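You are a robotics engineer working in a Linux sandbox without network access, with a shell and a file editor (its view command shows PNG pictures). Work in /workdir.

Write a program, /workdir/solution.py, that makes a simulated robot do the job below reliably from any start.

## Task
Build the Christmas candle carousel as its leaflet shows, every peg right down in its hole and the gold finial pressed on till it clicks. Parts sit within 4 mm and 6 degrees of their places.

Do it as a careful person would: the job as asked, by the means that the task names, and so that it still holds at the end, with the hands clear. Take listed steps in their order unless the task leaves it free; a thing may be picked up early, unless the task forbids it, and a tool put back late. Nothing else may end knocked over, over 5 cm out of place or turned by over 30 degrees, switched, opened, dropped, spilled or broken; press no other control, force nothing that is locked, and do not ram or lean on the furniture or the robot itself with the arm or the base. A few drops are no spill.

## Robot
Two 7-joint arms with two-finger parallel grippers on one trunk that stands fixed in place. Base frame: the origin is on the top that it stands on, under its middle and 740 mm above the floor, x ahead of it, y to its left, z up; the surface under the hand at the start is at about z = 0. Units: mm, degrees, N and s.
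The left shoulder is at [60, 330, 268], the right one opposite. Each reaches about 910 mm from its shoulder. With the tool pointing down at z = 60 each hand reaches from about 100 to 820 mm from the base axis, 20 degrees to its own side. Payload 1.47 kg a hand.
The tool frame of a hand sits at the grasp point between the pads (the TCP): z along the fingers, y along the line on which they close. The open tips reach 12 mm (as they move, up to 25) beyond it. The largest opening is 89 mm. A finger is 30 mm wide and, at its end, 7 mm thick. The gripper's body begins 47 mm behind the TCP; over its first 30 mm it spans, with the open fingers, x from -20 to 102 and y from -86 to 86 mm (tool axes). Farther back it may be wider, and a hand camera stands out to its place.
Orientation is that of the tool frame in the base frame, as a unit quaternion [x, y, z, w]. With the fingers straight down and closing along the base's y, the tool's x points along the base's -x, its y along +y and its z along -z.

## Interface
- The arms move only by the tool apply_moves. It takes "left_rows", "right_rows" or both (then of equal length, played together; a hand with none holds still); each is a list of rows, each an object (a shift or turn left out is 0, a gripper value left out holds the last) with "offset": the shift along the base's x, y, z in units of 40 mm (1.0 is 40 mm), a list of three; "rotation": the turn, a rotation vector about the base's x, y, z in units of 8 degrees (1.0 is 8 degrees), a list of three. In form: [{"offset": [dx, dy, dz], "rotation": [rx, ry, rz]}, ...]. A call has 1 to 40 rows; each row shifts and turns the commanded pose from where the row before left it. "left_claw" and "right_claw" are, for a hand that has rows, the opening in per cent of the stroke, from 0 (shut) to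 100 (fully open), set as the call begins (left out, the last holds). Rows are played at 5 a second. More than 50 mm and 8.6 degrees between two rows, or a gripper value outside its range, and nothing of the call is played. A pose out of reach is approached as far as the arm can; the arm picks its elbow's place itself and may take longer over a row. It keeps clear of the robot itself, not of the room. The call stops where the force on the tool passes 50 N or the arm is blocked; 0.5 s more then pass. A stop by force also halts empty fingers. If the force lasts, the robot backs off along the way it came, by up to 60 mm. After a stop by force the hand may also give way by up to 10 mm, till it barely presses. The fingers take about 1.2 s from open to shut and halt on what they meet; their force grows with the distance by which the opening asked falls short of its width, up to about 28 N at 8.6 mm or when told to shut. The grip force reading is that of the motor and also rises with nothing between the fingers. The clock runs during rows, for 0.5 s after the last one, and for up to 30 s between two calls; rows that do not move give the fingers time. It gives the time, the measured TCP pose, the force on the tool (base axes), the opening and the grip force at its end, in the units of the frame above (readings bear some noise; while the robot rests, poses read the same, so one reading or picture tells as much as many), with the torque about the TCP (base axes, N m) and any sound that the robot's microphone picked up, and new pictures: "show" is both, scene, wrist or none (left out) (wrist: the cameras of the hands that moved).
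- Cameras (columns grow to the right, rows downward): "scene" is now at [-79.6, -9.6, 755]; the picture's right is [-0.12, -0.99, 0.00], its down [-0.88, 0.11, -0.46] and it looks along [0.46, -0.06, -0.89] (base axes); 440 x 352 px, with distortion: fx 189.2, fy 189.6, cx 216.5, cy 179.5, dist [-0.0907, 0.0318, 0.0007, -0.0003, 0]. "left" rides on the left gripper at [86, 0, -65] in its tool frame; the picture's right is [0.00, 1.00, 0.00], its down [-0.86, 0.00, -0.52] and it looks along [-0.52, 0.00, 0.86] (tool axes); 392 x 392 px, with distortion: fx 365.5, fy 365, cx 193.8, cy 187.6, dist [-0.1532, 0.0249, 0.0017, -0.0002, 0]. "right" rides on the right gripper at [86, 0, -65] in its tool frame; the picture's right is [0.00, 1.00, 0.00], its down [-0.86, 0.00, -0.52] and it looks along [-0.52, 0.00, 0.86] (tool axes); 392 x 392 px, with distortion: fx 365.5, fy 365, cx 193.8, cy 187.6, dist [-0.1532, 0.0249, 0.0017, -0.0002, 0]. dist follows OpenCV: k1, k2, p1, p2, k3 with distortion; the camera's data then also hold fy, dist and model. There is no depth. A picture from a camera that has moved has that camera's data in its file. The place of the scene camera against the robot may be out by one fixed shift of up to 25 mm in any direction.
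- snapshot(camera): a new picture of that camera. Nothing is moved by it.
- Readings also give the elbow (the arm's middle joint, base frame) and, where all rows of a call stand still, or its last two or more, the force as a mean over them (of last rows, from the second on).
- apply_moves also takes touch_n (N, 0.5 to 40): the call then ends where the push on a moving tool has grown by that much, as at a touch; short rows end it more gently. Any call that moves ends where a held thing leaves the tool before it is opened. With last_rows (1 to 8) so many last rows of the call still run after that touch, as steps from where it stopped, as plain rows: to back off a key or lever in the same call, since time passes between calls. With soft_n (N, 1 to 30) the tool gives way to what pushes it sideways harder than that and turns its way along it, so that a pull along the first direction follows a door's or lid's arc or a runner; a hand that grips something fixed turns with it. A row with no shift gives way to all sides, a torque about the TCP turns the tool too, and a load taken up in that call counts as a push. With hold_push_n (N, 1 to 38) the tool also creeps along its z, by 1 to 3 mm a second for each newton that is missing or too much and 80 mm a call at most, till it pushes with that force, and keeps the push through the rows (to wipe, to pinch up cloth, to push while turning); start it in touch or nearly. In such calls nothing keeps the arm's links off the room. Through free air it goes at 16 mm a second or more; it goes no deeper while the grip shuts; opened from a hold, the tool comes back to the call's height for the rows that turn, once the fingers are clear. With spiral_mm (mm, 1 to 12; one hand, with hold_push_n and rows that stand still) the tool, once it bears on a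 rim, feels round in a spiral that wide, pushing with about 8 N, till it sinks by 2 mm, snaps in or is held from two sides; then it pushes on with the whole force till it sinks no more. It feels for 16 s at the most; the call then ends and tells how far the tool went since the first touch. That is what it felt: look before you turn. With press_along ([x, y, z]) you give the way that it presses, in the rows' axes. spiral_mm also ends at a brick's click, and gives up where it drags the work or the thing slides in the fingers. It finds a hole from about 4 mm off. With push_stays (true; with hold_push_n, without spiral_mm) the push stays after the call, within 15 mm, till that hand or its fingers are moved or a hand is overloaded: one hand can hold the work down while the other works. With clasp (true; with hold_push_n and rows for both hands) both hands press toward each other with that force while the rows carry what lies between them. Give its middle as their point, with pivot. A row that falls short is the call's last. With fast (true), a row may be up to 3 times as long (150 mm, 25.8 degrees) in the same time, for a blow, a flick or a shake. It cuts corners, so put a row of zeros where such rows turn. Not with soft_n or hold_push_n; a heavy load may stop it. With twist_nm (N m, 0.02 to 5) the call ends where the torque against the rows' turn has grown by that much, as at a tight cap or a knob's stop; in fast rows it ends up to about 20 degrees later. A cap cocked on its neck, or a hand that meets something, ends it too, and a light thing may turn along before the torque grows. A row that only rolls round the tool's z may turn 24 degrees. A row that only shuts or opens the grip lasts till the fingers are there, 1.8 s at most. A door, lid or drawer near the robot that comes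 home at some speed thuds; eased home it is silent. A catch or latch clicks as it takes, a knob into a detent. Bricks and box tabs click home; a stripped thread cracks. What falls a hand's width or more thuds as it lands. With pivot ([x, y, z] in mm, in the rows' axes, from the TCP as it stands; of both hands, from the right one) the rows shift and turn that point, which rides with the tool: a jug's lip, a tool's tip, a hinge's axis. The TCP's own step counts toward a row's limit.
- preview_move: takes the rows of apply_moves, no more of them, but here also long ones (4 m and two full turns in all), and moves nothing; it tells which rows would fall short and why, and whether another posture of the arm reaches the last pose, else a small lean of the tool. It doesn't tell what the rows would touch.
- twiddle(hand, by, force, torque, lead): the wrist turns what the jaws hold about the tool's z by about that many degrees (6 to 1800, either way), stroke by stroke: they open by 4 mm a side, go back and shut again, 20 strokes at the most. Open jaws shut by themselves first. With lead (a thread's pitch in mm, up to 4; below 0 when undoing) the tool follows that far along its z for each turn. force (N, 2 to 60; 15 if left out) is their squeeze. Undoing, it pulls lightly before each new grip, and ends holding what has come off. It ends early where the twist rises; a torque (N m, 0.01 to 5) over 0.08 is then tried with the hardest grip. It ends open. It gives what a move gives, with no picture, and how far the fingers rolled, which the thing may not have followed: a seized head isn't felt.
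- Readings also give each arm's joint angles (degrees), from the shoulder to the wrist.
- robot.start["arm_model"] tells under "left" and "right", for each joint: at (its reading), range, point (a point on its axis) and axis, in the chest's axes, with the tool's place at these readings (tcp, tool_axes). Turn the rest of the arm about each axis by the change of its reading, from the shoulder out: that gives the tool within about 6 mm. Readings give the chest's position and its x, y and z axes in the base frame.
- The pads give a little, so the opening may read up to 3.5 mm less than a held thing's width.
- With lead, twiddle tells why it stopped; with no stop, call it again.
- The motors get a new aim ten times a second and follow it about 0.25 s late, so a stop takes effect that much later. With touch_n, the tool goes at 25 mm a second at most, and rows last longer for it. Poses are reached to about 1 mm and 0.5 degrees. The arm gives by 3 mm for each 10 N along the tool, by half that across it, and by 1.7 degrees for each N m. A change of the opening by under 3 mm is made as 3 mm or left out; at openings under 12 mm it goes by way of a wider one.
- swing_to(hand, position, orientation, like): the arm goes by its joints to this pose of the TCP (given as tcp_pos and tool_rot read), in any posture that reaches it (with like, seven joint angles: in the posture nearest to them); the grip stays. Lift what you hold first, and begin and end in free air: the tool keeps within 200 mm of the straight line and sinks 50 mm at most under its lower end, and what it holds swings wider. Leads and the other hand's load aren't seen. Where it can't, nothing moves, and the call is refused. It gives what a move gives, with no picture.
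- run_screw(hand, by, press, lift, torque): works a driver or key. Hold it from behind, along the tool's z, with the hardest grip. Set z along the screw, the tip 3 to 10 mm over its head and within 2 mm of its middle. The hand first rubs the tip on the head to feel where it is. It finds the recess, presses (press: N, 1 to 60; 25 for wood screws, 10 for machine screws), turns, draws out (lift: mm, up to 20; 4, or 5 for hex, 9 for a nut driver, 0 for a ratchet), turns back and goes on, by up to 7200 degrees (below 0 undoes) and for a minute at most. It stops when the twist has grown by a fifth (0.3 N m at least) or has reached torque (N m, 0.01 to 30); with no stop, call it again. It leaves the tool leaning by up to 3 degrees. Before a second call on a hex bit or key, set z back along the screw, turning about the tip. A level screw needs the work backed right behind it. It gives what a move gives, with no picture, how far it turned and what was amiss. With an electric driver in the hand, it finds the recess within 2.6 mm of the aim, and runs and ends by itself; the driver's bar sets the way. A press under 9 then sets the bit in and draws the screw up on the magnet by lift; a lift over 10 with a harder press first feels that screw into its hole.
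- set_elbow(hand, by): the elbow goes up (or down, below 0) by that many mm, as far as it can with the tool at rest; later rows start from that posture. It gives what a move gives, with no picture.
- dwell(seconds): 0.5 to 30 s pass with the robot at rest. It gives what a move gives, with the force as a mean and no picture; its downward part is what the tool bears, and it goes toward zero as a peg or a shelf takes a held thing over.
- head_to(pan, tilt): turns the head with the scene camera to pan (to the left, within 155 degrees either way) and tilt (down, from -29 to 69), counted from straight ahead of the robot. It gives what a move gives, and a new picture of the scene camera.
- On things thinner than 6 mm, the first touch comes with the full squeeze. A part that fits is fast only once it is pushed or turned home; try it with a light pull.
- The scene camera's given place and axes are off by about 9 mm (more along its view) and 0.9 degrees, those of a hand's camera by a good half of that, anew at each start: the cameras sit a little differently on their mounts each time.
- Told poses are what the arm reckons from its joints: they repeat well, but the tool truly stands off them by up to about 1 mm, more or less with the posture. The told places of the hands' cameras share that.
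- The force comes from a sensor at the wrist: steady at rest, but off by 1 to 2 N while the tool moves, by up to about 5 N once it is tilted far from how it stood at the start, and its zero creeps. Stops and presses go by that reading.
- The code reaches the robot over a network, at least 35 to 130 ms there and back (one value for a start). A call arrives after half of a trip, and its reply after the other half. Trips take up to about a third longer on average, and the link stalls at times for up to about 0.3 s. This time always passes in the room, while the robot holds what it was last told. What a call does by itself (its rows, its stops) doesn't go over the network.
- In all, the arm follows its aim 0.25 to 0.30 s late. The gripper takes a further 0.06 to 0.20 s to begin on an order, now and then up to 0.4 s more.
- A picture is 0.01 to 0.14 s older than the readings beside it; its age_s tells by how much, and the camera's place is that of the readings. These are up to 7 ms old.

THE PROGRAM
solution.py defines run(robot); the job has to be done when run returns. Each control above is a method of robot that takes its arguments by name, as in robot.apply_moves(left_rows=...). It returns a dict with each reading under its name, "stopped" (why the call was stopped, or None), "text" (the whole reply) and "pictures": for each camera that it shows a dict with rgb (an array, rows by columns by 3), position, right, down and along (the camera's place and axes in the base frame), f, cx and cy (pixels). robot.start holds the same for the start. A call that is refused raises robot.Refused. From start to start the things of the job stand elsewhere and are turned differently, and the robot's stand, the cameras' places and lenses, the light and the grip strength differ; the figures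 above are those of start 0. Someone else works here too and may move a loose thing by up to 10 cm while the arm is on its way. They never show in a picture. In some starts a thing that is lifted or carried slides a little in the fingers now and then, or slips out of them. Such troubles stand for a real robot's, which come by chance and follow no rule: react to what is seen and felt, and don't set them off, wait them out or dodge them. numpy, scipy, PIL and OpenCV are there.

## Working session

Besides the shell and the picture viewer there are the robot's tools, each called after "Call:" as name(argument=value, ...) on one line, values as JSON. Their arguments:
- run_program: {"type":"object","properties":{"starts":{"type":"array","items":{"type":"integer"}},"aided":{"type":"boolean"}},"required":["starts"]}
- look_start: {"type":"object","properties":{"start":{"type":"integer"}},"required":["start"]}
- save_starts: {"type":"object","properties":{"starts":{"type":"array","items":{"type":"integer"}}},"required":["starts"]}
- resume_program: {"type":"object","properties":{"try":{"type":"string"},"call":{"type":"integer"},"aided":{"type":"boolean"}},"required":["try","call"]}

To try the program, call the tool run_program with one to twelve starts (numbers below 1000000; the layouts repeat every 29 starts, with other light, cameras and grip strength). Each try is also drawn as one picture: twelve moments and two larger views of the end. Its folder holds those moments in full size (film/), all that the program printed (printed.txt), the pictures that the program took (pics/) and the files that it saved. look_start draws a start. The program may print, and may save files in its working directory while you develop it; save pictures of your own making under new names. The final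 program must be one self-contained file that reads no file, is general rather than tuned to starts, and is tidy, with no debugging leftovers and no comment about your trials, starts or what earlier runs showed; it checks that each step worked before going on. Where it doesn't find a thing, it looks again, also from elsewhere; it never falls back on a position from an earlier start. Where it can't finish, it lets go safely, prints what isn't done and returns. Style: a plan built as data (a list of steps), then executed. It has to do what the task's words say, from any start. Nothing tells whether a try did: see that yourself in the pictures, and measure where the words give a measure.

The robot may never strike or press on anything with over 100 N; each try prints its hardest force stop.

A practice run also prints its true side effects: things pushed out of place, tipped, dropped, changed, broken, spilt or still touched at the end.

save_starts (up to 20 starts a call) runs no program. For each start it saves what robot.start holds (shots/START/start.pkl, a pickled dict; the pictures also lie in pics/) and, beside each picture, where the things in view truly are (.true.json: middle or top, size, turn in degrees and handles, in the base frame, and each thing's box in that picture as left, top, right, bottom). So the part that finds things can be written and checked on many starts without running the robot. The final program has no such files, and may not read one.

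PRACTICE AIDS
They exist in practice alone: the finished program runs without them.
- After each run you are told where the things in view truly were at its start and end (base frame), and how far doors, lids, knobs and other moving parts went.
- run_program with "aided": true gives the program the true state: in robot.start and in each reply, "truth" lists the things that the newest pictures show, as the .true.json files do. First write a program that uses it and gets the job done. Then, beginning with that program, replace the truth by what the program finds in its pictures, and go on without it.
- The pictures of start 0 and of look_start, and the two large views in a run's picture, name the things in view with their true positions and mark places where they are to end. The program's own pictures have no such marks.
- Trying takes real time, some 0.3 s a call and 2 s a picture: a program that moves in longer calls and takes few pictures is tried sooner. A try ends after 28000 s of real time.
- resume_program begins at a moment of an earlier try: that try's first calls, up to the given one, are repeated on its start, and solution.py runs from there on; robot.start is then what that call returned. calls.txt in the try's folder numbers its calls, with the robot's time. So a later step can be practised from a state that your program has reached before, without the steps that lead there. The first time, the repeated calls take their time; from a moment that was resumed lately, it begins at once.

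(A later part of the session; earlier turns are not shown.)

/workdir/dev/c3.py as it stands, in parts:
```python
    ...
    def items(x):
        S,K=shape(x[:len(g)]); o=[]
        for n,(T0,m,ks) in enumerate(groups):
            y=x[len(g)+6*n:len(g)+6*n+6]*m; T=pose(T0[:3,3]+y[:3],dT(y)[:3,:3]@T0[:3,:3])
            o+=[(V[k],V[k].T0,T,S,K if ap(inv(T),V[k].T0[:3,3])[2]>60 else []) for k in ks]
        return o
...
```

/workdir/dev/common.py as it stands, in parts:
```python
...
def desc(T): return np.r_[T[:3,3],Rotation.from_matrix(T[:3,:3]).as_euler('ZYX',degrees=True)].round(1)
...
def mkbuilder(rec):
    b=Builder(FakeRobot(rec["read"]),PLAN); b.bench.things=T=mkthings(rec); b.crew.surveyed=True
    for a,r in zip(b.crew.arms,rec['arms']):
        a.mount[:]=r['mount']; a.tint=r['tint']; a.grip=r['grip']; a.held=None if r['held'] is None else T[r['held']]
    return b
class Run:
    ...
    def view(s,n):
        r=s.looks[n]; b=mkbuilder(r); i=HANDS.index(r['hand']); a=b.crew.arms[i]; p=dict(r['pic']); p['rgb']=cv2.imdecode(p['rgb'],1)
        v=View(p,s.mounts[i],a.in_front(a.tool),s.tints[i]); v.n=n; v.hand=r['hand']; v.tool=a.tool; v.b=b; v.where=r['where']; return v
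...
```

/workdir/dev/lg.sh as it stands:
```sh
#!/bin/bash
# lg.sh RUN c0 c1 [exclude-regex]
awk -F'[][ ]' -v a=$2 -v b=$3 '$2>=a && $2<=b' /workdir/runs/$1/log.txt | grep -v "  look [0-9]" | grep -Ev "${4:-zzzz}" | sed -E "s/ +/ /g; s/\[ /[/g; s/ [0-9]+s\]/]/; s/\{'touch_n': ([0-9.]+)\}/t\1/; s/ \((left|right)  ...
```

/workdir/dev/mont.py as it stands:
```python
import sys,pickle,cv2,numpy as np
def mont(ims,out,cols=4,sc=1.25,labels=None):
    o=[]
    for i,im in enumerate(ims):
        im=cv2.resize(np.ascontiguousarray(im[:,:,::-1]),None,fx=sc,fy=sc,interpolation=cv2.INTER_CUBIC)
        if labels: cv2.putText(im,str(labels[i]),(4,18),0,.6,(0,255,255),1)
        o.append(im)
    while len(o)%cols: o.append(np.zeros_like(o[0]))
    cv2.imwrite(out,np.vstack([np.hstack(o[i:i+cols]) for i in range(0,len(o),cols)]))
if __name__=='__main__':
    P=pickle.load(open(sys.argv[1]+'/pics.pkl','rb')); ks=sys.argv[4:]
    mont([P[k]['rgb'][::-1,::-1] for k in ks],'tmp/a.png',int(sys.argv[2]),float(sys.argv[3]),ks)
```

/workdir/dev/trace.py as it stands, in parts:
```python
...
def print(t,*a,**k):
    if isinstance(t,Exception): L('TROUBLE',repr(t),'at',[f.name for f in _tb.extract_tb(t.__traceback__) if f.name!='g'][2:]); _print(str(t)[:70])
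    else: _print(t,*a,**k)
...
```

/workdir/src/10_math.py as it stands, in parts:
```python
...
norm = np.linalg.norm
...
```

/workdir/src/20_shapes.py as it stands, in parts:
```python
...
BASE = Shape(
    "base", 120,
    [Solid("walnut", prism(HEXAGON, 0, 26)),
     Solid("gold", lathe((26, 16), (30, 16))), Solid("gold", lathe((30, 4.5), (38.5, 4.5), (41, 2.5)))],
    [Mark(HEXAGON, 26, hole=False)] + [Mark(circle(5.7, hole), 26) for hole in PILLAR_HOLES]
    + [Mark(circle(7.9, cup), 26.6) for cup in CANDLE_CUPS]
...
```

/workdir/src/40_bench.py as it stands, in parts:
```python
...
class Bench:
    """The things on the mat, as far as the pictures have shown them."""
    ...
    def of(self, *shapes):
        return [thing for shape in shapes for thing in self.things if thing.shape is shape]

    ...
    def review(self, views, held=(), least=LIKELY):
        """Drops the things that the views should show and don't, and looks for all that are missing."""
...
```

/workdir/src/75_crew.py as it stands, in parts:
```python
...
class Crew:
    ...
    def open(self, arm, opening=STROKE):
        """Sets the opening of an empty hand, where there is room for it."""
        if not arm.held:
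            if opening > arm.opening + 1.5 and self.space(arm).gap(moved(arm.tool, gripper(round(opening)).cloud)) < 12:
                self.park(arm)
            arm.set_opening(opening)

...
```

```bash
cd /workdir && cat src/70_grasps.py src/78_seating.py
```

```text
# ---------------------------------------------------------------- grasps

BACK_OFF = 65.0

# Width between the pads, and the height on the upright part that they reach down to.
UPRIGHT_GRIPS = {TURNTABLE: (26, 15), TREE: (28, 14.5), TOADSTOOL: (29.6, 21.5), PILLAR: (17.3, 102), CANDLE: (14, 41),
                 CROWN: (30, 12.5), SPINDLE: (12, 129), HUB: (58, 4), FINIAL: (22, 15)}
# Heights on the axis of a lying part at which slanted pads may begin.
SLANTED_GRIPS = {TREE: (18, 20.5), TOADSTOOL: (24, 28), PILLAR: (113,), CANDLE: (52,), SPINDLE: (134,), FINIAL: (17.5,)}


@dataclass(eq=False)
class Grasp:
    """The tool's pose in the part's frame, and the opening when it is shut."""
    frame: np.ndarray
    width: float
    cost: float


def holds_clear(grasp, shape):
    """Whether nothing but the pads' faces would touch the part."""
    return box_distance(gripper_boxes(grasp.width, grasp.width + 8), moved(inv(grasp.frame), shape.cloud)).min() > -0.9


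def lowest_of_hand(tools, width):
    return (tools[..., 2, :3] @ box_corners(gripper_boxes(width, width + 6)).T).min(-1) + tools[..., 2, 3]


def grasp_by_corner(at, width, lean, corner, cost):
    """The grasp that leans about the y axis of a frame and has the pads' lower corner at this x and z."""
    side = 1 if lean >= 0 else -1
    frame = at @ shift(side * corner[0], 0, corner[1]) @ turn("y", lean) @ DOWN @ shift(16 * side, 0, -fingertip(width))
    return Grasp(frame, width, cost)


def grasps_from_above(at, width, floor, leans, cost=0.0):
    for lean, shallower in product(leans, (0, 2.5)):
        across = np.interp(abs(lean), (0, 15, 30, 60, 90), (16, 11, 7, 0, -5))
        yield grasp_by_corner(at, width, lean, (across, floor + shallower), cost + abs(lean) / 20 + shallower)


def slanted_grasps(shape):
    width = UPRIGHT_GRIPS[shape][0]
    for lean, start, spare in product((-55, -45, -35, 35, 45, 55), SLANTED_GRIPS[shape], (1.3, 2.7, 4.2, 6)):
        beyond, slant = width / 2 - spare, np.radians(abs(lean))
        if beyond > 3.5:
            lower = 32 - beyond / np.cos(slant)
            corner = lower * np.cos(slant), start - lower * np.sin(slant)
            yield grasp_by_corner(np.eye(4), width, lean, corner, spare / 2 + start - SLANTED_GRIPS[shape][0])


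def both_ways_round(grasps):
    return [Grasp(grasp.frame @ turn("z", flip), grasp.width, grasp.cost) for grasp in grasps for flip in (0, 180)]


def grasps_on_peg():
    """Grasps on a vane's peg, from its end and from its sides, that stay clear of the bar."""
    for lean, side, shallower in product((0, 15, 30, 45, 60, 75, 90, 94, 98), (-1, 1), (0, 1, 2)):
        corner = np.interp(lean, (0, 15, 30, 60, 90), (15, 10, 6, -1, -3.2)) + shallower, np.interp(lean, (90, 98), (3, 4.5))
        yield grasp_by_corner(turn("x", 180) @ turn("z", 90), 8, side * lean, corner, shallower + abs(lean - 90) / 25)


@lru_cache(maxsize=None)
def usual_grasps(shape, lying, turning):
    """The grasps for a part that stands or lies; for turning it over there are more."""
    if shape is VANE:
        found = [grasp for x in (15, 9) for grasp in grasps_from_above(shift(x), 12, 1.5, range(-30, 31, 15), 3 - x / 5)]
        if turning:
            for roll in (-90, 90):
                found += grasps_from_above(shift(22, 0, 6.6) @ turn("x", roll), 13.2, -4, range(-30, 31, 15))
            found += grasps_on_peg()
            for roll in (-150, -130, -40, 25, 40, 55, 120):
                width = 12 * abs(np.cos(np.radians(roll))) + 13.2 * abs(np.sin(np.radians(roll)))
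                found += grasps_from_above(shift(17, 0, 6.6) @ turn("x", roll), width, -6.5, (-30, -15, 0, 15, 30), 8)
    elif lying and shape in SLANTED_GRIPS:
        found = list(slanted_grasps(shape))
        if turning:
            width = UPRIGHT_GRIPS[shape][0]
            found += grasps_from_above(shift(z=SLANTED_GRIPS[shape][0] + 4) @ turn("y", 90), width, -width / 4, (0,))
    else:
        found = list(grasps_from_above(np.eye(4), *UPRIGHT_GRIPS[shape], range(-45, 46, 15)))
    found = [grasp for grasp in found if holds_clear(grasp, shape)]
    if shape is VANE:
        return both_ways_round(found)
    return [Grasp(turn("z", spin) @ grasp.frame, grasp.width, grasp.cost) for grasp in found for spin in range(0, 360, 15)]


def firm_grasps(thing):
    return usual_grasps(thing.shape, thing.lying, False)


def turning_grasps(thing):
    return usual_grasps(thing.shape, thing.lying, True)


def peg_grasps(vane):
    return both_ways_round(grasp for grasp in grasps_on_peg() if holds_clear(grasp, vane.shape))


def pinch(shape, tips):
    """The grasp with the pads' tips at this frame, if they bear on opposite points that lie well inside them; or None."""
    local = moved(inv(tips), shape.cloud)
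    inside = np.minimum(16 - np.abs(local[:, 0]), -local[:, 2])
    between = local[inside > 3]
    width = np.ptp(between[:, 1]) if len(between) else 0
    if not 6 < width < 75 or np.ptp(local[inside > -2, 1]) > width + 0.8:
        return None
    low, high = (between[side * between[:, 1] > (side * between[:, 1]).max() - 0.3].mean(0) for side in (-1, 1))
    skew, middle = angle_between(high - low, np.eye(3)[1]), (low + high) / 2
    frame = tips @ shift(0, middle[1], -fingertip(width))
    if skew > 22 or not holds_clear(Grasp(frame, width, 0), shape):
        return None
    return Grasp(frame, round(width), skew / 6 + norm(moved(tips, middle) - shape.centre) / 8 + max(0, 6 + middle[2]) / 2)


def makeshift_grasps(thing):
    """Grasps from all sides, picked at random, for a thing that is hemmed in."""
    chance, found = np.random.default_rng(), []
    lengthwise = turn("y", 90 * (thing.shape is VANE))
    for _ in takewhile(lambda _: len(found) < 2500, range(40000)):
        (spin, lean), cant = chance.uniform(-180, 180, 2), chance.choice((0, 0, 0, -10, 10, -20, 20, 90))
        axes = lengthwise @ turn("z", spin) @ turn("x", cant) @ turn("y", lean)
        for _ in range(5 * ((thing.pose @ axes)[2, 2] < -0.45)):
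            beside = shift(chance.uniform(-13, 13), 0, chance.uniform(3, 14))
            grasp = pinch(thing.shape, pose(chance.choice(thing.shape.cloud)) @ axes @ beside)
            if grasp and lowest_of_hand(thing.pose @ grasp.frame, grasp.width) > 1:
                found.append(Grasp(grasp.frame, grasp.width, grasp.cost + min(abs(cant), 40) / 8))
    return found


@dataclass(eq=False)
class Transfer:
    """How a hand takes a thing and where it sets it. The fingers open by so much a side at either end."""
    arm: Arm
    thing: Thing
    grasp: Grasp
    goal: np.ndarray
    take_clearance: float
    leave_clearance: float
    short: float
    cost: float


def repetition(arm, tools):
    """A cost for tool poses that are like those which the arm has tried to no avail."""
    offs = [(tools - tried)[..., :3, :] ** 2 for tried in arm.tried]
    return sum((off[..., 3].sum(-1) < 50 ** 2) * (0.7 + 3 * np.exp(-4 * off[..., :3].sum((-1, -2)))) for off in offs)


def awkwardness(arm, tools, width):
    """A quick cost for tool poses; it is endless where they lean too far or meet the mat."""
    tilt = np.degrees(np.arccos(np.clip(-tools[..., 2, 2], -1, 1)))
    reach = norm((tools[..., :3, 3] - 240 * tools[..., :3, 2] - arm.shoulder)[..., :2], axis=-1)
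    cost = (tilt / 35) ** 2 + ((reach - 400) / 220) ** 2 + repetition(arm, tools)
    return np.where((tilt < 65) & (lowest_of_hand(tools, width) > 1) & (reach < 730), cost, np.inf)


def unhandiness(space, thing):
    """A quick cost for taking a thing as it lies, so that it can be seated."""
    choice = firm_grasps(thing)
    tools = thing.pose @ np.array([grasp.frame for grasp in choice])
    cost = awkwardness(space.arm, tools, choice[0].width)
    wrists = (tools[:, :3, 3] - 170 * tools[:, :3, 2])[np.isfinite(cost)]
    room = np.minimum(space.tree.query(wrists, distance_upper_bound=100)[0], 100)
    return (cost[np.isfinite(cost)] + (100 - room) / 8).min(initial=np.inf)


def finger_room(space, tool, width, clearances):
    """How far the fingers can open there with the way back free, and a cost for the tightness; or None."""
    best = None
    for clearance in clearances:
        boxes = gripper_boxes(width, min(STROKE, width + 2 * clearance))
        boxes[:, 0, 2] -= BACK_OFF
        gaps = space.box_gaps(tool, boxes)
        tips, body = gaps[:4].min(), gaps[4:].min()
        if tips < 0.9 or body < 3:
            break
        cost = 0.3 * max(0, 5 - tips) + 0.2 * max(0, 16 - body) + 0.25 * (clearances[-1] - clearance)
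        best = min(best or (cost, clearance), (cost, clearance))
    return best


def room_to_take(space, thing, grasp, above):
    tool = thing.pose @ grasp.frame
    room = finger_room(space, tool, grasp.width, (2.5, 5, 9))
    shut = gripper_boxes(grasp.width, grasp.width)
    if room and all(space.box_gaps(shift(z=z) @ tool, shut).min() > 1 for z in (20, above)):
        for posture in space.postures([tool @ shift(z=-BACK_OFF), tool, shift(z=above) @ tool]):
            return room[0] + space.strain(posture[None])[0], room[1]
    return None


def can_take(space, thing, above):
    """Whether the space's arm has room for a sound grasp on the thing."""
    return any(grasp.cost + awkwardness(space.arm, thing.pose @ grasp.frame, grasp.width) < 8
               and room_to_take(space, thing, grasp, above) for grasp in turning_grasps(thing))


def room_to_leave(space, tool, width, above, shorts):
    """As finger_room, and how far short of the goal the thing has to be let go."""
    for short in shorts:
        at = shift(z=short) @ tool
        room = finger_room(space, at, width, (2.5, 5))
        if room:
            if all(space.box_gaps(shift(z=z) @ tool, gripper_boxes(width, width)).min() > 2 for z in (20, above)):
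                for posture in space.postures([shift(z=above) @ tool, at, at @ shift(z=-BACK_OFF)]):
                    return room[0] + 0.6 * short + space.strain(posture[None])[0], room[1], short
            break
    return None


def best_transfer(space, thing, choice, goals, above, shorts, limit):
    """The best way for the space's arm to bring the thing to one of the goals, each a cost and a pose; or None."""
    arm, frames = space.arm, np.array([grasp.frame for grasp in choice])
    takes, leaves = thing.pose @ frames, np.array([goal for _, goal in goals]) @ frames[:, None]
    costs = np.add.outer([grasp.cost for grasp in choice], [cost for cost, _ in goals])
    costs = costs + 0.1 * (3 - (takes[:, None, :3, :3] * leaves[..., :3, :3]).sum((2, 3)))
    for width in {grasp.width for grasp in choice}:
        rows = np.array([grasp.width == width for grasp in choice])
        costs[rows] += awkwardness(arm, leaves[rows], width)
        if not arm.held:
            costs[rows] += awkwardness(arm, takes[rows], width)[:, None]
    taking, leaving, best = {0: (0, 0)} if arm.held else {}, {}, None
    for row, column in zip(*np.unravel_index(np.argsort(costs, axis=None), costs.shape)):
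        effort = len(taking) + len(leaving)
        if costs[row, column] + effort / 40 * (best is not None) >= limit or effort > 600 + len(choice):
            break
        grasp, key = choice[row], (leaves[row, column] * (20, 20, 20, 1)).round().astype(int).tobytes()
        if row not in taking and leaving.get(key, True):
            taking[row] = room_to_take(space, thing, grasp, above)
        if key not in leaving and taking.get(row):
            leaving[key] = room_to_leave(space, leaves[row, column], grasp.width, above, shorts)
        if taking.get(row) and leaving.get(key):
            cost = costs[row, column] + taking[row][0] + leaving[key][0]
            if cost < limit:
                limit, best = cost, Transfer(arm, thing, grasp, goals[column][1], taking[row][1], *leaving[key][1:], cost)
    return best


# ---------------------------------------------------------------- seating a part

HOVER = 35.0
# How far beside the measured place a part is tried, go by go.
SEARCH_RADII = (0, 0, 0, 0.8, 0, 0.8, 1.2, 1.5, 1.8, 2.0)
# These are pressed down afterwards, from such a height. A wedged vane that was drawn back would take the hub along.
LET_GO_BELOW = {FINIAL: 5.5, VANE: 10.0}


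def off_its_hole(part):
    return inv(in_its_hole(part)) @ part.pose


def sits_right(part):
    """Whether the part is straight and right down in its hole; the finial may still wait for its press."""
    off = off_its_hole(part)
    return norm(off[:3, 3]) < (5.5 if part.shape is FINIAL else 3.5) and angle_between(off[:3, 2], UP) < 5.5


class Seating:
    """Sets the part in a hand into its seat, with the other hand's camera looking on."""

    def __init__(self, crew, transfer, step):
        self.crew, self.bench, self.transfer, self.step = crew, crew.bench, transfer, step
        self.arm, self.part, self.lookers = transfer.arm, transfer.thing, [transfer.arm]
        self.parent, = self.bench.built(step.parent)
        self.guides = self.bench.built(*step.guides)
        self.hole = inv(self.parent.pose) @ transfer.goal

    @property
    def seat(self):
        return self.parent.pose @ self.hole

    @property
    def height(self):
        return (inv(self.seat) @ self.part.pose)[2, 3]

    @property
    def stops(self):
        return [self.tool_at(self.step.entry + HOVER), self.tool_at(0), self.tool_at(0) @ shift(z=-BACK_OFF)]

    def tool_at(self, height):
        return self.seat @ shift(z=height) @ inv(self.arm.grip)

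    def look(self):
        return [arm.look() for arm in self.lookers]

    def approach(self):
        """Brings the part over its seat. Tells whether it still sits in the hand as was planned."""
        self.crew.open(self.arm.other)
        self.crew.go(self.arm, self.stops)
        self.measure(self.look())
        return max(apart(self.transfer.grasp.frame, inv(self.arm.grip))) < 7

    def insert(self):
        """Measures and tries, till the part is down in its hole."""
        arm, entry = self.arm, self.step.entry
        self.crew.go(arm, self.stops)
        self.lower_to(entry + 12)
        views, caught = [], None
        for attempt, radius in enumerate(SEARCH_RADII):
            views = self.look() if attempt % 4 else self.post_onlooker(views[1:])
            before = self.tool_at(entry)
            there = self.measure(views)
            if caught is not None and not there:
                # The part has lifted its parent; both are set down again.
                arm.glide(caught, 2, touch_n=7)
                return
            if not there or self.bench.fallen(views):
                raise Trouble("the carousel isn't as it was")
            (distance, angle), caught = apart(before, self.tool_at(entry)), None
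            if self.lower_to(entry + 5) and (angle < 4 and distance < 5 or attempt > 1):
                if self.push_in(shift(*polar(radius, 137.5 * attempt))):
                    return
                caught = arm.tool if self.height < entry - 3 else None
                arm.glide(shift(z=entry + 5 - self.height) @ arm.tool, 4)
        arm.tried.append(self.tool_at(0))
        raise Trouble(f"the {self.part.shape.name} won't go in")

    def lower_to(self, height):
        """Takes the part to a height over its seat, or backs off from what it meets. Tells whether the way was free."""
        touched = self.arm.glide(self.tool_at(height), 4, touch_n=4)
        if touched:
            self.arm.glide(shift(z=8) @ self.arm.tool, 4)
        return not touched

    def post_onlooker(self, earlier):
        """Takes the other hand to where it sees what this one and the earlier views don't. Gives the views of both."""
        arm = self.arm
        path = self.crew.space(arm, other_postures=[REST]).followed(arm.joints, self.stops[1:])
        swept = [arm.joints] if path is None else [arm.joints, *path]
        views = [arm.look()]
        views += self.crew.close_view(arm.other, self.part, views + earlier, self.guides, swept, (230, 270, 320))
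        self.lookers = [arm, arm.other][:len(views)]
        return views

    def measure(self, views):
        """Finds where the guides are, and how the part sits in the hand. Tells whether the views show the guides."""
        there = self.bench.register(self.guides, views)
        self.crew.gauge(self.arm, views)
        return there

    def push_in(self, aside):
        """Lowers the part gently, shifted by so much. Tells whether it has gone deep enough to be let go."""
        arm, entry, short = self.arm, self.step.entry, self.transfer.short
        arm.settle(aside @ self.tool_at(entry + 2))
        arm.glide(aside @ self.tool_at(max(entry - 7, short)), 1, touch_n=2.5)
        if self.height > entry - 3:
            return False
        for force in (3, 7):
            if self.height > short + 1:
                arm.glide(aside @ self.tool_at(short or -force), 2, touch_n=force)
        return self.height < short + LET_GO_BELOW.get(self.part.shape, 2.5)

    def release(self):
        """Lets go and backs off."""
        arm, part = self.arm, self.part
        arm.let_go(self.transfer.leave_clearance)
        part.pose, part.home = nearest_twin(part.shape, self.seat, self.parent.pose), self.parent
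        arm.glide(arm.tool @ shift(z=-BACK_OFF), 6)

    def looks_right(self):
        """Whether the part is seen in its seat, and the rest of the carousel as it was."""
        views = self.look()
        self.bench.register(self.guides, views)
        return self.bench.refit(self.part, views, ANY_PLAY) and sits_right(self.part) and not self.bench.fallen(views)
```

```bash
cd /workdir && grep -E "look|found|MISSING|mount" runs/022_start35/log.txt | head -60 | cut -c1-150; grep -l "first_survey" dev/t*.py
```

```text
[7 17s]    . first_survey/calibrate/overview/view_from/look l [334.8  -0.4 429.8] F [-0.2 -0.1 -0.2] w 88.9 {'show': 'wrist'} 
[7 17s]   look 1 left first_survey/calibrate/overview/view_from
[7 17s]   found base 0.64 [ 318.2 -138.1   -1.5   33.6   -0.6    1.9]
[9 21s]    . first_survey/calibrate/view_from/look l [ 317.5 -138.4  260. ] F [-0.1  0.4 -0.3] w 88.9 {'show': 'wrist'} 
[9 21s]   look 2 left first_survey/calibrate/view_from
[11 26s]    . first_survey/calibrate/view_from/look l [ 318.1 -137.9  259.5] F [ 0.1  0.2 -0.2] w 88.9 {'show': 'wrist'} 
[11 26s]   look 3 left first_survey/calibrate/view_from
[13 30s]    . first_survey/calibrate/view_from/look l [ 318.  -137.7  259.4] F [-0.1  0.  -0.2] w 88.9 {'show': 'wrist'} 
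[13 30s]   look 4 left first_survey/calibrate/view_from
[15 34s]    . first_survey/calibrate/view_from/look l [ 253.6 -250.9  314.4] F [ 0.   0.2 -0.1] w 88.9 {'show': 'wrist'} 
[15 34s]   look 5 left first_survey/calibrate/view_from
[15 34s] mount left [  4.9   1.3 -12.    0.   -0.1   0.4]
[17 38s]    . first_survey/sweep/overview/view_from/look l [347.7 -27.4 425.5] F [-0.6 -0.3  0.3] w 88.9 {'show': 'wrist'} 
[17 38s]   look 6 left first_survey/sweep/overview/view_from
[19 41s]    . first_survey/sweep/overview/view_from/look l [268.2 129.2 425. ] F [-1.4 -0.7  0.1] w 88.9 {'show': 'wrist'} 
[19 41s]   look 7 left first_survey/sweep/overview/view_from
[21 44s]    . first_survey/sweep/overview/view_from/look l [347.9 242.1 426.1] F [-0.7 -0.3  0.1] w 88.9 {'show': 'wrist'} 
[21 44s]   look 8 left first_survey/sweep/overview/view_from
[23 49s]    . first_survey/sweep/overview/view_from/look l [175.3 556.6 431.4] F [-0.5  0.4  0. ] w 88.9 {'show': 'wrist'} 
[23 49s]   look 9 left first_survey/sweep/overview/view_from
[26 56s]    . first_survey/calibrate/overview/view_from/look r [ 334.2 -138.1  429.3] F [-0.2 -0.3  0.2] w 88.9 {'show': 'wrist'} 
[26 56s]   look 10 right first_survey/calibrate/overview/view_from
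[28 58s]    . first_survey/calibrate/view_from/look r [ 315.6 -137.8  260.1] F [-0.6 -0.2  0.3] w 88.9 {'show': 'wrist'} 
[28 58s]   look 11 right first_survey/calibrate/view_from
[30 62s]    . first_survey/calibrate/view_from/look r [ 316.1 -137.7  260.5] F [-0.1 -0.1  0.1] w 88.9 {'show': 'wrist'} 
[30 62s]   look 12 right first_survey/calibrate/view_from
[32 66s]    . first_survey/calibrate/view_from/look r [ 315.7 -138.   259.9] F [-0.1 -0.4  0.2] w 88.9 {'show': 'wrist'} 
[32 66s]   look 13 right first_survey/calibrate/view_from
[34 70s]    . first_survey/calibrate/view_from/look r [250.7 -25.2 315.7] F [-0.2 -0.4  0.2] w 88.9 {'show': 'wrist'} 
[34 70s]   look 14 right first_survey/calibrate/view_from
[34 70s] mount right [ 0.3 -1.3 -1.  -0.2  0.4 -0.6]
[36 75s]    . first_survey/sweep/overview/view_from/look r [ 348.4 -217.8  426. ] F [ 0.  -0.3  0.2] w 88.9 {'show': 'wrist'} 
[36 75s]   look 15 right first_survey/sweep/overview/view_from
[38 77s]    . first_survey/sweep/overview/view_from/look r [ 268.1 -130.1  425.2] F [ 0.  -0.3  0.2] w 88.9 {'show': 'wrist'} 
[38 77s]   look 16 right first_survey/sweep/overview/view_from
[40 80s]    . first_survey/sweep/overview/view_from/look r [ 348.3 -460.9  426.3] F [-0.4 -0.2  0.3] w 88.9 {'show': 'wrist'} 
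[40 80s]   look 17 right first_survey/sweep/overview/view_from
[42 84s]    . first_survey/sweep/overview/view_from/look r [ 175.2 -556.6  431.2] F [0.1 0.  0.4] w 88.9 {'show': 'wrist'} 
[42 84s]   look 18 right first_survey/sweep/overview/view_from
[42 84s]   found stand 0.86 [ 352.5 -314.     0.2   -0.3   -0.    -0.3]
[42 84s]   found pillar 0.91 [ 387.6 -288.2    7.4    0.4   -0.1   -0.1]
[42 84s]   found pillar 0.91 [ 247.4 -287.8    7.2   -0.7    0.1   -0. ]
[42 84s]   found pillar 0.9 [ 317.6 -287.8    7.3    1.    -0.1    0.1]
[42 84s]   found spindle 0.84 [ 457.3 -288.1    6.1    0.1    0.     0.2]
[42 84s]   found candle 0.73 [ 377.7 -340.     6.3   -0.6   -0.3    0.2]
[42 84s]   found candle 0.71 [ 427.9 -340.1    6.3   -0.4   -0.4    0.2]
[42 84s]   found candle 0.68 [ 477.3 -341.     6.4   -0.2    0.1   -0.2]
[42 84s]   found vane rack 0.87 [392.8 170.8  -0.1   0.   -0.6   0. ]
[42 84s]   found vane 0.92 [369.5 251.7  25.9  -0.6  -1.3   0.8]
[42 84s]   found leaflet 0.78 [519.4  75.3   0.8   0.4   0.6   0.7]
[42 84s]   found turntable 0.91 [274.7  50.1  -0.8  34.   -0.    0.1]
[42 84s]   found crown 0.86 [ 372.8 -536.3   -0.8   57.8   -0.2    0.3]
[42 84s]   found hub 0.83 [267.5 222.8  -0.3  -5.5  -0.1   0.5]
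[42 84s]   found toadstool 0.82 [154.4 -39.2  -0.9   2.8  -0.   -0.3]
[42 84s]   found fir tree 0.91 [ 560.5 -256.6   -0.1   -3.5    0.     0.1]
[42 84s]   found fir tree 0.85 [ 157.4 -282.    -0.7   -4.7   -0.    -0.1]
[42 84s]   found finial 0.55 [257.5 289.4   6.   85.3  75.   36.5]
[42 84s]   found vane 0.93 [461.3 195.9  19.1 -86.   14.2 -28.8]
[42 84s]   found vane 0.92 [ 486.4  -97.1   18.1 -102.7   13.7  -30.2]
[42 84s]   found vane 0.85 [ 121.8  209.7   15.9 -107.8   12.8  -26. ]
dev/t29.py
```

```bash
cd /workdir && for s in 42 48 30 31 46; do echo "== $s"; grep -E "WRONG|TROUBLE|REFUSED|CRASH|AUDIT|FALLEN|INJECT|MISSING" runs/022_start$s/log.txt | cut -c1-210; done
```

```text
== 42
[0 0s] INJECT {'pillar': 1, 'fir tree': 1}
[83 186s] INJECT drop fir tree [ 254.  -370.7   85.6    1.7   -0.2   -0.2]
[85 188s] TROUBLE Trouble('the fir tree slipped out of the right hand') at ['advance', 'add_part', 'fit_in', '_tk', '_drop', 'set_opening', 'play', 'call']
[139 318s] TROUBLE Trouble('the left arm found no free way') at ['advance', 'add_part', 'relay', 'take', 'get_hold', 'go']
[143 355s] TROUBLE Trouble('the left arm found no free way') at ['advance', 'add_part', 'relay', 'take', 'get_hold', 'go']
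[154 405s] TROUBLE Trouble('an arm found no way back to its rest') at ['advance', 'add_part', 'relay', 'lay_down', 'go', 'park']
[301 712s] INJECT drop pillar [ 346.5 -205.6   65.8    8.6    0.    -0. ]
[303 715s] TROUBLE Trouble('the pillar slipped out of the right hand') at ['advance', 'add_part', 'fit_in', '_tk', '_drop', 'set_opening', 'play', 'call']
[942 1996s] FALLEN ['candle'] [183, 184]
[942 1996s] WRONG vane [0.5, -0.3, 0.1, -1.5, -1.0, 0.0] 0.9 yaw 0.7 parent yaw 0.7
[942 1996s] TROUBLE Trouble('the carousel looks wrong after setting the vane') at ['advance', 'add_part', 'fit_in', 'seat']
[952 2020s] AUDIT True [-0.8, 1.1]
[1012 2142s] AUDIT True [-0.9, 0.3]
== 48
[0 0s] INJECT {'candle': 1, 'fir tree': 2}
[111 238s] INJECT drop fir tree [ 170.4 -414.8   45.7   -1.2   -0.7   -0.1]
[113 241s] TROUBLE Trouble('the fir tree slipped out of the right hand') at ['advance', 'add_part', 'fit_in', '_tk', '_drop', 'set_opening', 'play', 'call']
[164 404s] TROUBLE Trouble('the right arm found no free way') at ['advance', 'add_part', 'relay', 'take', 'get_hold', 'go']
[178 455s] REFUSED swing_to it found no way there; nothing moved
[182 460s] REFUSED swing_to it found no way there; nothing moved
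[315 727s] WRONG pillar [0.7, -0.7, 3.4, 0.1, 0.9, -0.0] 0.75
[315 727s] TROUBLE Trouble('the carousel looks wrong after setting the pillar') at ['advance', 'add_part', 'fit_in', 'seat']
[325 748s] AUDIT True [-0.8]
[399 880s] INJECT drop candle [ 509.1 -417.7   65.7    0.6    0.3    0.5]
[401 882s] TROUBLE Trouble('the candle slipped out of the right hand') at ['advance', 'add_part', 'fit_in', '_tk', '_drop', 'set_opening', 'play', 'call']
[929 1876s] AUDIT True [-0.2, 0.2]
== 30
[0 0s] INJECT {'spindle': 1, 'fir tree': 2}
[51 124s] TROUBLE Trouble('the turntable slipped out of the left hand') at ['advance', 'add_part', 'fit_in', 'take', 'glide', '<genexpr>', 'play', 'call']
[141 299s] INJECT drop fir tree [523.8  -5.2  85.2 152.1  73.9 144.6]
[143 302s] TROUBLE Trouble('the fir tree slipped out of the left hand') at ['advance', 'add_part', 'relay', '_tk', '_drop', 'set_opening', 'play', 'call']
[494 963s] INJECT drop spindle [427.   -4.1 171.7  -7.2   0.2   0.1]
[496 965s] TROUBLE Trouble('the spindle slipped out of the left hand') at ['advance', 'add_part', 'fit_in', '_tk', '_drop', 'set_opening', 'play', 'call']
[573 1160s] REFUSED swing_to it found no way there; nothing moved
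[976 1907s] AUDIT True [-0.4, 0.2]
== 31
[0 0s] INJECT {'candle': 3, 'toadstool': 1}
[147 290s] INJECT drop toadstool [160.9 199.2  55.1   1.3  -0.1   0.1]
[149 293s] TROUBLE Trouble('the toadstool slipped out of the left hand') at ['advance', 'add_part', 'fit_in', '_tk', '_drop', 'set_opening', 'play', 'call']
[376 738s] INJECT drop candle [ 357.2 -120.7   56.2    3.5   -0.2   -0.3]
[378 740s] TROUBLE Trouble('the candle slipped out of the right hand') at ['advance', 'add_part', 'fit_in', '_tk', '_drop', 'set_opening', 'play', 'call']
[811 1559s] AUDIT True [-0.0, 0.1]
== 46
[0 0s] INJECT {'pillar': 2, 'hub': 1}
[51 123s] TROUBLE Trouble("the fingers didn't shut on the turntable") at ['advance', 'add_part', 'fit_in', 'take', 'get_hold', 'shut_on']
[66 152s] TROUBLE Trouble("the turntable wasn't where it had been") at ['advance', 'add_part', 'make_sure_of']
[230 446s] INJECT drop pillar [ 353.4 -188.6   65.9    1.8   -0.1    0.4]
[232 449s] TROUBLE Trouble('the pillar slipped out of the right hand') at ['advance', 'add_part', 'fit_in', '_tk', '_drop', 'set_opening', 'play', 'call']
[483 950s] INJECT drop hub [287.9 127.1  78.    2.4   0.1  -0.1]
[485 954s] TROUBLE Trouble('the hub slipped out of the right hand') at ['advance', 'add_part', 'fit_in', '_tk', '_drop', 'set_opening', 'play', 'call']
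[815 1592s] AUDIT True [1.0, -0.5]
```

```bash
cd /workdir && cat > dev/t36.py <<'EOF'
# first survey, offline, with the present code
exec(open('/workdir/dev/common.py').read())
k,n=int(sys.argv[1]),int(sys.argv[2])
runs=sorted(os.path.basename(d) for p in sys.argv[3:] for d in glob.glob('/workdir/runs/'+p))
for name in runs[k::n]:
    R=Run(name); ns=[i for i,r in R.looks.items() if 'first_survey' in r['where'] and 'overview' in r['where']]
    views=[R.view(i) for i in ns]; old=mkbuilder(R.states[0]).bench
    b=Bench(); b.things=[t for t in old.things if t.shape is BASE]; t0=time.process_time()
    b.review(views)
    bad=[(t.shape.name,round(t.merit,2),desc(t.pose)[:3].tolist()) for t in old.things if not any(norm(u.centre-t.centre)<6 for u in b.of(t.shape))]
    new=[(t.shape.name,round(t.merit,2),desc(t.pose)[:3].tolist()) for t in b.things if not any(norm(u.centre-t.centre)<6 for u in old.of(t.shape))]
    print(name,len(old.things),len(b.things),round(time.process_time()-t0),'lost',bad,'new',new,flush=True)
EOF
cd dev; (OMP_NUM_THREADS=1 timeout 560 python3 t36.py 0 2 '021_*' '022_*' > ../tmp/o0.txt 2>&1 &  OMP_NUM_THREADS=1 timeout 560 python3 t36.py 1 2 '021_*' '022_*' > ../tmp/o1.txt 2>&1; wait); cat ../tmp/o0.txt ../tmp/o1.txt
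```

```text
021_start10 24 24 53 lost [] new []
021_start15 24 24 51 lost [] new []
021_start33 24 24 48 lost [] new []
021_start38 24 24 45 lost [] new []
021_start41 24 24 57 lost [] new []
021_start7 24 24 46 lost [] new []
022_start29 24 24 51 lost [] new []
022_start31 24 24 42 lost [] new []
022_start35 24 24 59 lost [] new []
022_start42 24 24 57 lost [] new []
021_start14 24 24 56 lost [] new []
021_start18 24 24 53 lost [] new []
021_start34 24 24 45 lost [] new []
021_start40 24 24 47 lost [] new []
021_start6 24 24 62 lost [] new []
021_start8 24 24 52 lost [] new []
022_start30 24 24 43 lost [] new []
022_start32 24 24 50 lost [] new []
022_start40 24 24 45 lost [] new []
022_start45 24 24 58 lost [] new []
```

```bash
cd /workdir && W=230 dev/lg.sh 022_start42 120 175 "refit" | head -70
```

```text
[120] . seat/push_in/glide r [348.9 -94.1 70.1] F [0. 0.2 0.8] w 27.9 t3 STOP row 4
[120] at [0.7 0.4 -0.5 -0.2 -0.3 0.4] touch t3
[121] . seat/release/let_go/set_opening r [348.5 -95. 70.1] F [0.1 0.1 0. ] w 37.5 {'right_claw': 42.58426966292135} 
[122] . seat/release/glide r [348.3 -95.7 135. ] F [0. 0. 0.1] w 37.5 
[123] . seat/looks_right/look/look r [348.3 -95.5 135. ] F [0. -0.1 0. ] w 37.5 {'show': 'wrist'} 
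[124] . seat/looks_right/look/look l [249.6 -36.5 143.5] F [-0.9 0.4 0.2] w 88.8 {'show': 'wrist'} 
[124] SEATED fir tree [-0.2, 0.3, 0.1, 0.3, 0.2, -0.0] 0.92 parent yaw -1.1
[124] === advance setting 2 x fir tree on the turntable real 583 cpu 100
[125] . make_sure_of/inspect/park/travel/glide l [214.9 31.1 272.2] F [-0.7 0.6 0.2] w 88.8 
[126] . make_sure_of/inspect/park/travel/swing l [369.4 301. 349. ] F [-0.2 0.1 0.3] w 88.8 
[127] . make_sure_of/inspect/park/travel/swing l [264.6 482.7 441.1] F [-0.2 0.2 0.2] w 88.8 
[128] . make_sure_of/inspect/open/set_opening r [348.2 -95.5 134.8] F [-0.2 0. -0.1] w 88.8 {'right_claw': 100.0} 
[129] . make_sure_of/inspect/close_view/view_from/travel/glide r [347.8 -95.1 175.1] F [-0.1 0.3 -0.2] w 88.8 
[130] . make_sure_of/inspect/close_view/view_from/travel/swing r [214.7 -387.4 223.8] F [-0.6 0.2 -0.5] w 88.8 
[131] . make_sure_of/inspect/close_view/view_from/travel/glide r [215.3 -386.7 133.5] F [-0.1 -0.2 -0.4] w 88.8 
[132] . make_sure_of/inspect/close_view/view_from/look r [215.2 -386.7 133.6] F [-0.1 0. -0.5] w 88.8 {'show': 'wrist'} 
[133] . make_sure_of/inspect/close_view/view_from/travel/glide r [215. -323.2 133.6] F [0. -0.2 -0.3] w 88.8 
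[134] . make_sure_of/inspect/close_view/view_from/look r [215.1 -323.4 133.7] F [0.1 -0.2 -0.3] w 88.8 {'show': 'wrist'} 
[134] choose fir tree [190.7 -360.3 19.7 -19.5 76. 169.5] firm-direct 0.2 s -> None
[134] choose fir tree [190.7 -360.3 19.7 -19.5 76. 169.5] turn-relay 0.3 s -> None
[134] choose fir tree [190.7 -360.3 19.7 -19.5 76. 169.5] make-direct 20.5 s -> None
[134] choose fir tree [190.7 -360.3 19.7 -19.5 76. 169.5] make-relay 28.8 s -> ('left', 'cost', 17.7, 'grasp', [-25.8, -3.7, 17.9, 8.1, 65.2, 0.0], 'take', [166.8, -10.6, 10.6], 'leave', [267.1, 312.1, 39.6, 84.3, -10.7, 15.5], 'g
[135] . relay/take/get_hold/park/travel/swing r [264.3 -483.4 440.6] F [0. 0.2 -0.2] w 88.8 
[136] . relay/take/get_hold/open/set_opening l [264.6 482.7 441. ] F [-0.1 0.2 0.4] w 45.9 {'left_claw': 51.68539325842696} 
[137] . relay/take/get_hold/go/travel/swing l [467.8 104.2 457.9] F [-0.2 0.2 0.5] w 45.9 
[138] . relay/take/get_hold/go/travel/swing l [229.2 -313.3 315.1] F [-0.9 -0.1 -0.4] w 45.9 
[139] . relay/take/get_hold/go/travel/glide l [183.1 -342.1 103.6] F [-0.5 0.2 0.2] w 45.9 
[139] PREVIEW left hand would fall short: row 1, 2 (row 1: the arm would meet the robot's body; short by 10.0 mm and 0.0 degrees; another posture of the arm reaches relay/take/get_hold/go/reaches
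[139] TROUBLE Trouble('the left arm found no free way') at ['advance', 'add_part', 'relay', 'take', 'get_hold', 'go']
[139] === advance setting 2 x fir tree on the turntable real 753 cpu 152
[139] choose fir tree [190.7 -360.3 19.7 -19.5 76. 169.5] firm-direct 0.2 s -> None
[139] choose fir tree [190.7 -360.3 19.7 -19.5 76. 169.5] turn-relay 0.2 s -> None
[139] choose fir tree [190.7 -360.3 19.7 -19.5 76. 169.5] make-direct 21.6 s -> None
[139] choose fir tree [190.7 -360.3 19.7 -19.5 76. 169.5] make-relay 29.7 s -> ('left', 'cost', 28.0, 'grasp', [-23.0, 0.0, 18.1, -0.0, 65.7, 0.0], 'take', [170.3, -10.5, 2.6], 'leave', [263.1, 311.7, 37.3, 87.7, -10.9, 7.4], 'goa
[140] . relay/take/get_hold/open/set_opening l [183.2 -342.1 104.1] F [-0.1 0.2 0.2] w 33.3 {'left_claw': 37.07865168539326} 
[141] . relay/take/get_hold/go/park/travel/glide l [183.9 -341.5 143. ] F [-0.4 0.1 0.2] w 33.3 
[142] . relay/take/get_hold/go/park/travel/swing l [490.7 84.4 376.3] F [0. 0.2 0.1] w 33.3 
[143] . relay/take/get_hold/go/park/travel/swing l [264. 482.8 440.4] F [-0.1 0.2 0.3] w 33.3 
[143] TROUBLE Trouble('the left arm found no free way') at ['advance', 'add_part', 'relay', 'take', 'get_hold', 'go']
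[143] === advance setting 2 x fir tree on the turntable real 911 cpu 206
[143] choose fir tree [190.7 -360.3 19.7 -19.5 76. 169.5] firm-direct 0.2 s -> None
[143] choose fir tree [190.7 -360.3 19.7 -19.5 76. 169.5] turn-relay 0.3 s -> None
[143] choose fir tree [190.7 -360.3 19.7 -19.5 76. 169.5] make-direct 24.2 s -> None
[143] choose fir tree [190.7 -360.3 19.7 -19.5 76. 169.5] make-relay 28.7 s -> ('left', 'cost', 29.9, 'grasp', [-23.6, -3.1, 17.4, 7.5, 52.1, -0.0], 'take', [164.7, -23.5, 10.7], 'leave', [266.3, 311.1, 37.7, 80.9, -23.4, 15.9], '
[144] . relay/take/get_hold/open/set_opening l [264.6 482.5 440.5] F [0. 0.1 0.4] w 45.3 {'left_claw': 50.561797752808985} 
[145] . relay/take/get_hold/go/travel/swing l [492.3 77.3 392.4] F [-0.3 0. 0.4] w 45.3 
[146] . relay/take/get_hold/go/travel/swing l [196.1 -345.9 136.9] F [-0.2 0.2 0.5] w 45.3 
[147] . relay/take/get_hold/go/travel/glide l [197.6 -349.4 97.1] F [0. 0.4 0.3] w 45.3 
[148] . relay/take/get_hold/last_look/look l [197.6 -349.3 97. ] F [-0.1 0.1 0.3] w 45.3 {'show': 'wrist'} 
[149] . relay/take/get_hold/shut_on/glide l [193.6 -348.1 88.1] F [-0.1 -0.1 0.3] w 45.3 
[150] . relay/take/get_hold/shut_on/glide l [174.1 -350.7 48.1] F [-0.1 0. 0.3] w 45.3 t4 
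[151] . relay/take/get_hold/shut_on/glide l [169.6 -352.1 37.5] F [-0.2 0. 0.4] w 45.3 t3 
[152] . relay/take/get_hold/shut_on/set_opening l [169.7 -352.1 37.5] F [-0.2 0. 0.6] w 27.3 {'left_claw': 0.0} 
[153] . relay/take/glide l [169.7 -351.8 57.9] F [-0.1 0.2 0.3] w 27.3 
[154] . relay/take/glide l [169.4 -351.3 92.6] F [0.1 -0.3 0.2] w 26.7 
[154] TROUBLE Trouble('an arm found no way back to its rest') at ['advance', 'add_part', 'relay', 'lay_down', 'go', 'park']
[155] . recover/withdraw/glide l [169.1 -351.5 122.5] F [-0.1 0.2 0. ] w 27.3 t8 
[156] . recover/withdraw/glide l [169.2 -351.7 153.2] F [-0.1 -0.1 0. ] w 27.3 t8 
[157] . recover/withdraw/glide l [169.4 -351.7 182.9] F [-0.2 0.2 0. ] w 27.3 t8 
[158] . recover/withdraw/glide l [168.7 -351.7 213. ] F [-0.4 0.4 0.1] w 27.3 t8 
[158] === advance setting 2 x fir tree on the turntable real 1104 cpu 263
[158] choose fir tree [190.2 -359.1 194.3 -19.8 76.3 169. ] firm-direct 0.0 s -> None
[158] choose fir tree [190.2 -359.1 194.3 -19.8 76.3 169. ] turn-relay 0.3 s -> ('left', 'cost', 9.5, 'grasp', [-23.6, -3.1, 17.4, 7.5, 52.1, -0.0], 'take', [164.7, -23.8, 10.8], 'leave', [269.9, 315.5, 37.7, 110.9, -23.4, 15.9], 
[159] . relay/lay_down/go/park/travel/glide l [204.3 -316. 213.3] F [-0.1 -0.2 0.3] w 27.3 
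[160] . relay/lay_down/go/park/travel/swing l [467.7 98.6 410.4] F [-0.5 0.4 0.1] w 26.7 
[161] . relay/lay_down/go/park/travel/swing l [264.5 483.4 440.5] F [-0.1 0. 0.1] w 26.7 
[162] . relay/lay_down/go/travel/glide l [268.4 314.4 92. ] F [-0.3 0. 0.1] w 26.7 
[163] . relay/lay_down/glide l [271.1 315.3 50.4] F [0.2 -0.2 0.4] w 26.7 t4 
[164] . relay/lay_down/glide l [271.1 315.3 49.7] F [-0.1 -0.1 0.5] w 26.7 t1.5 STOP row 3
[165] . relay/lay_down/let_go/set_opening l [271.1 315.3 49.7] F [0. 0. 0.2] w 36.9 {'left_claw': 41.23595505617978} 
```

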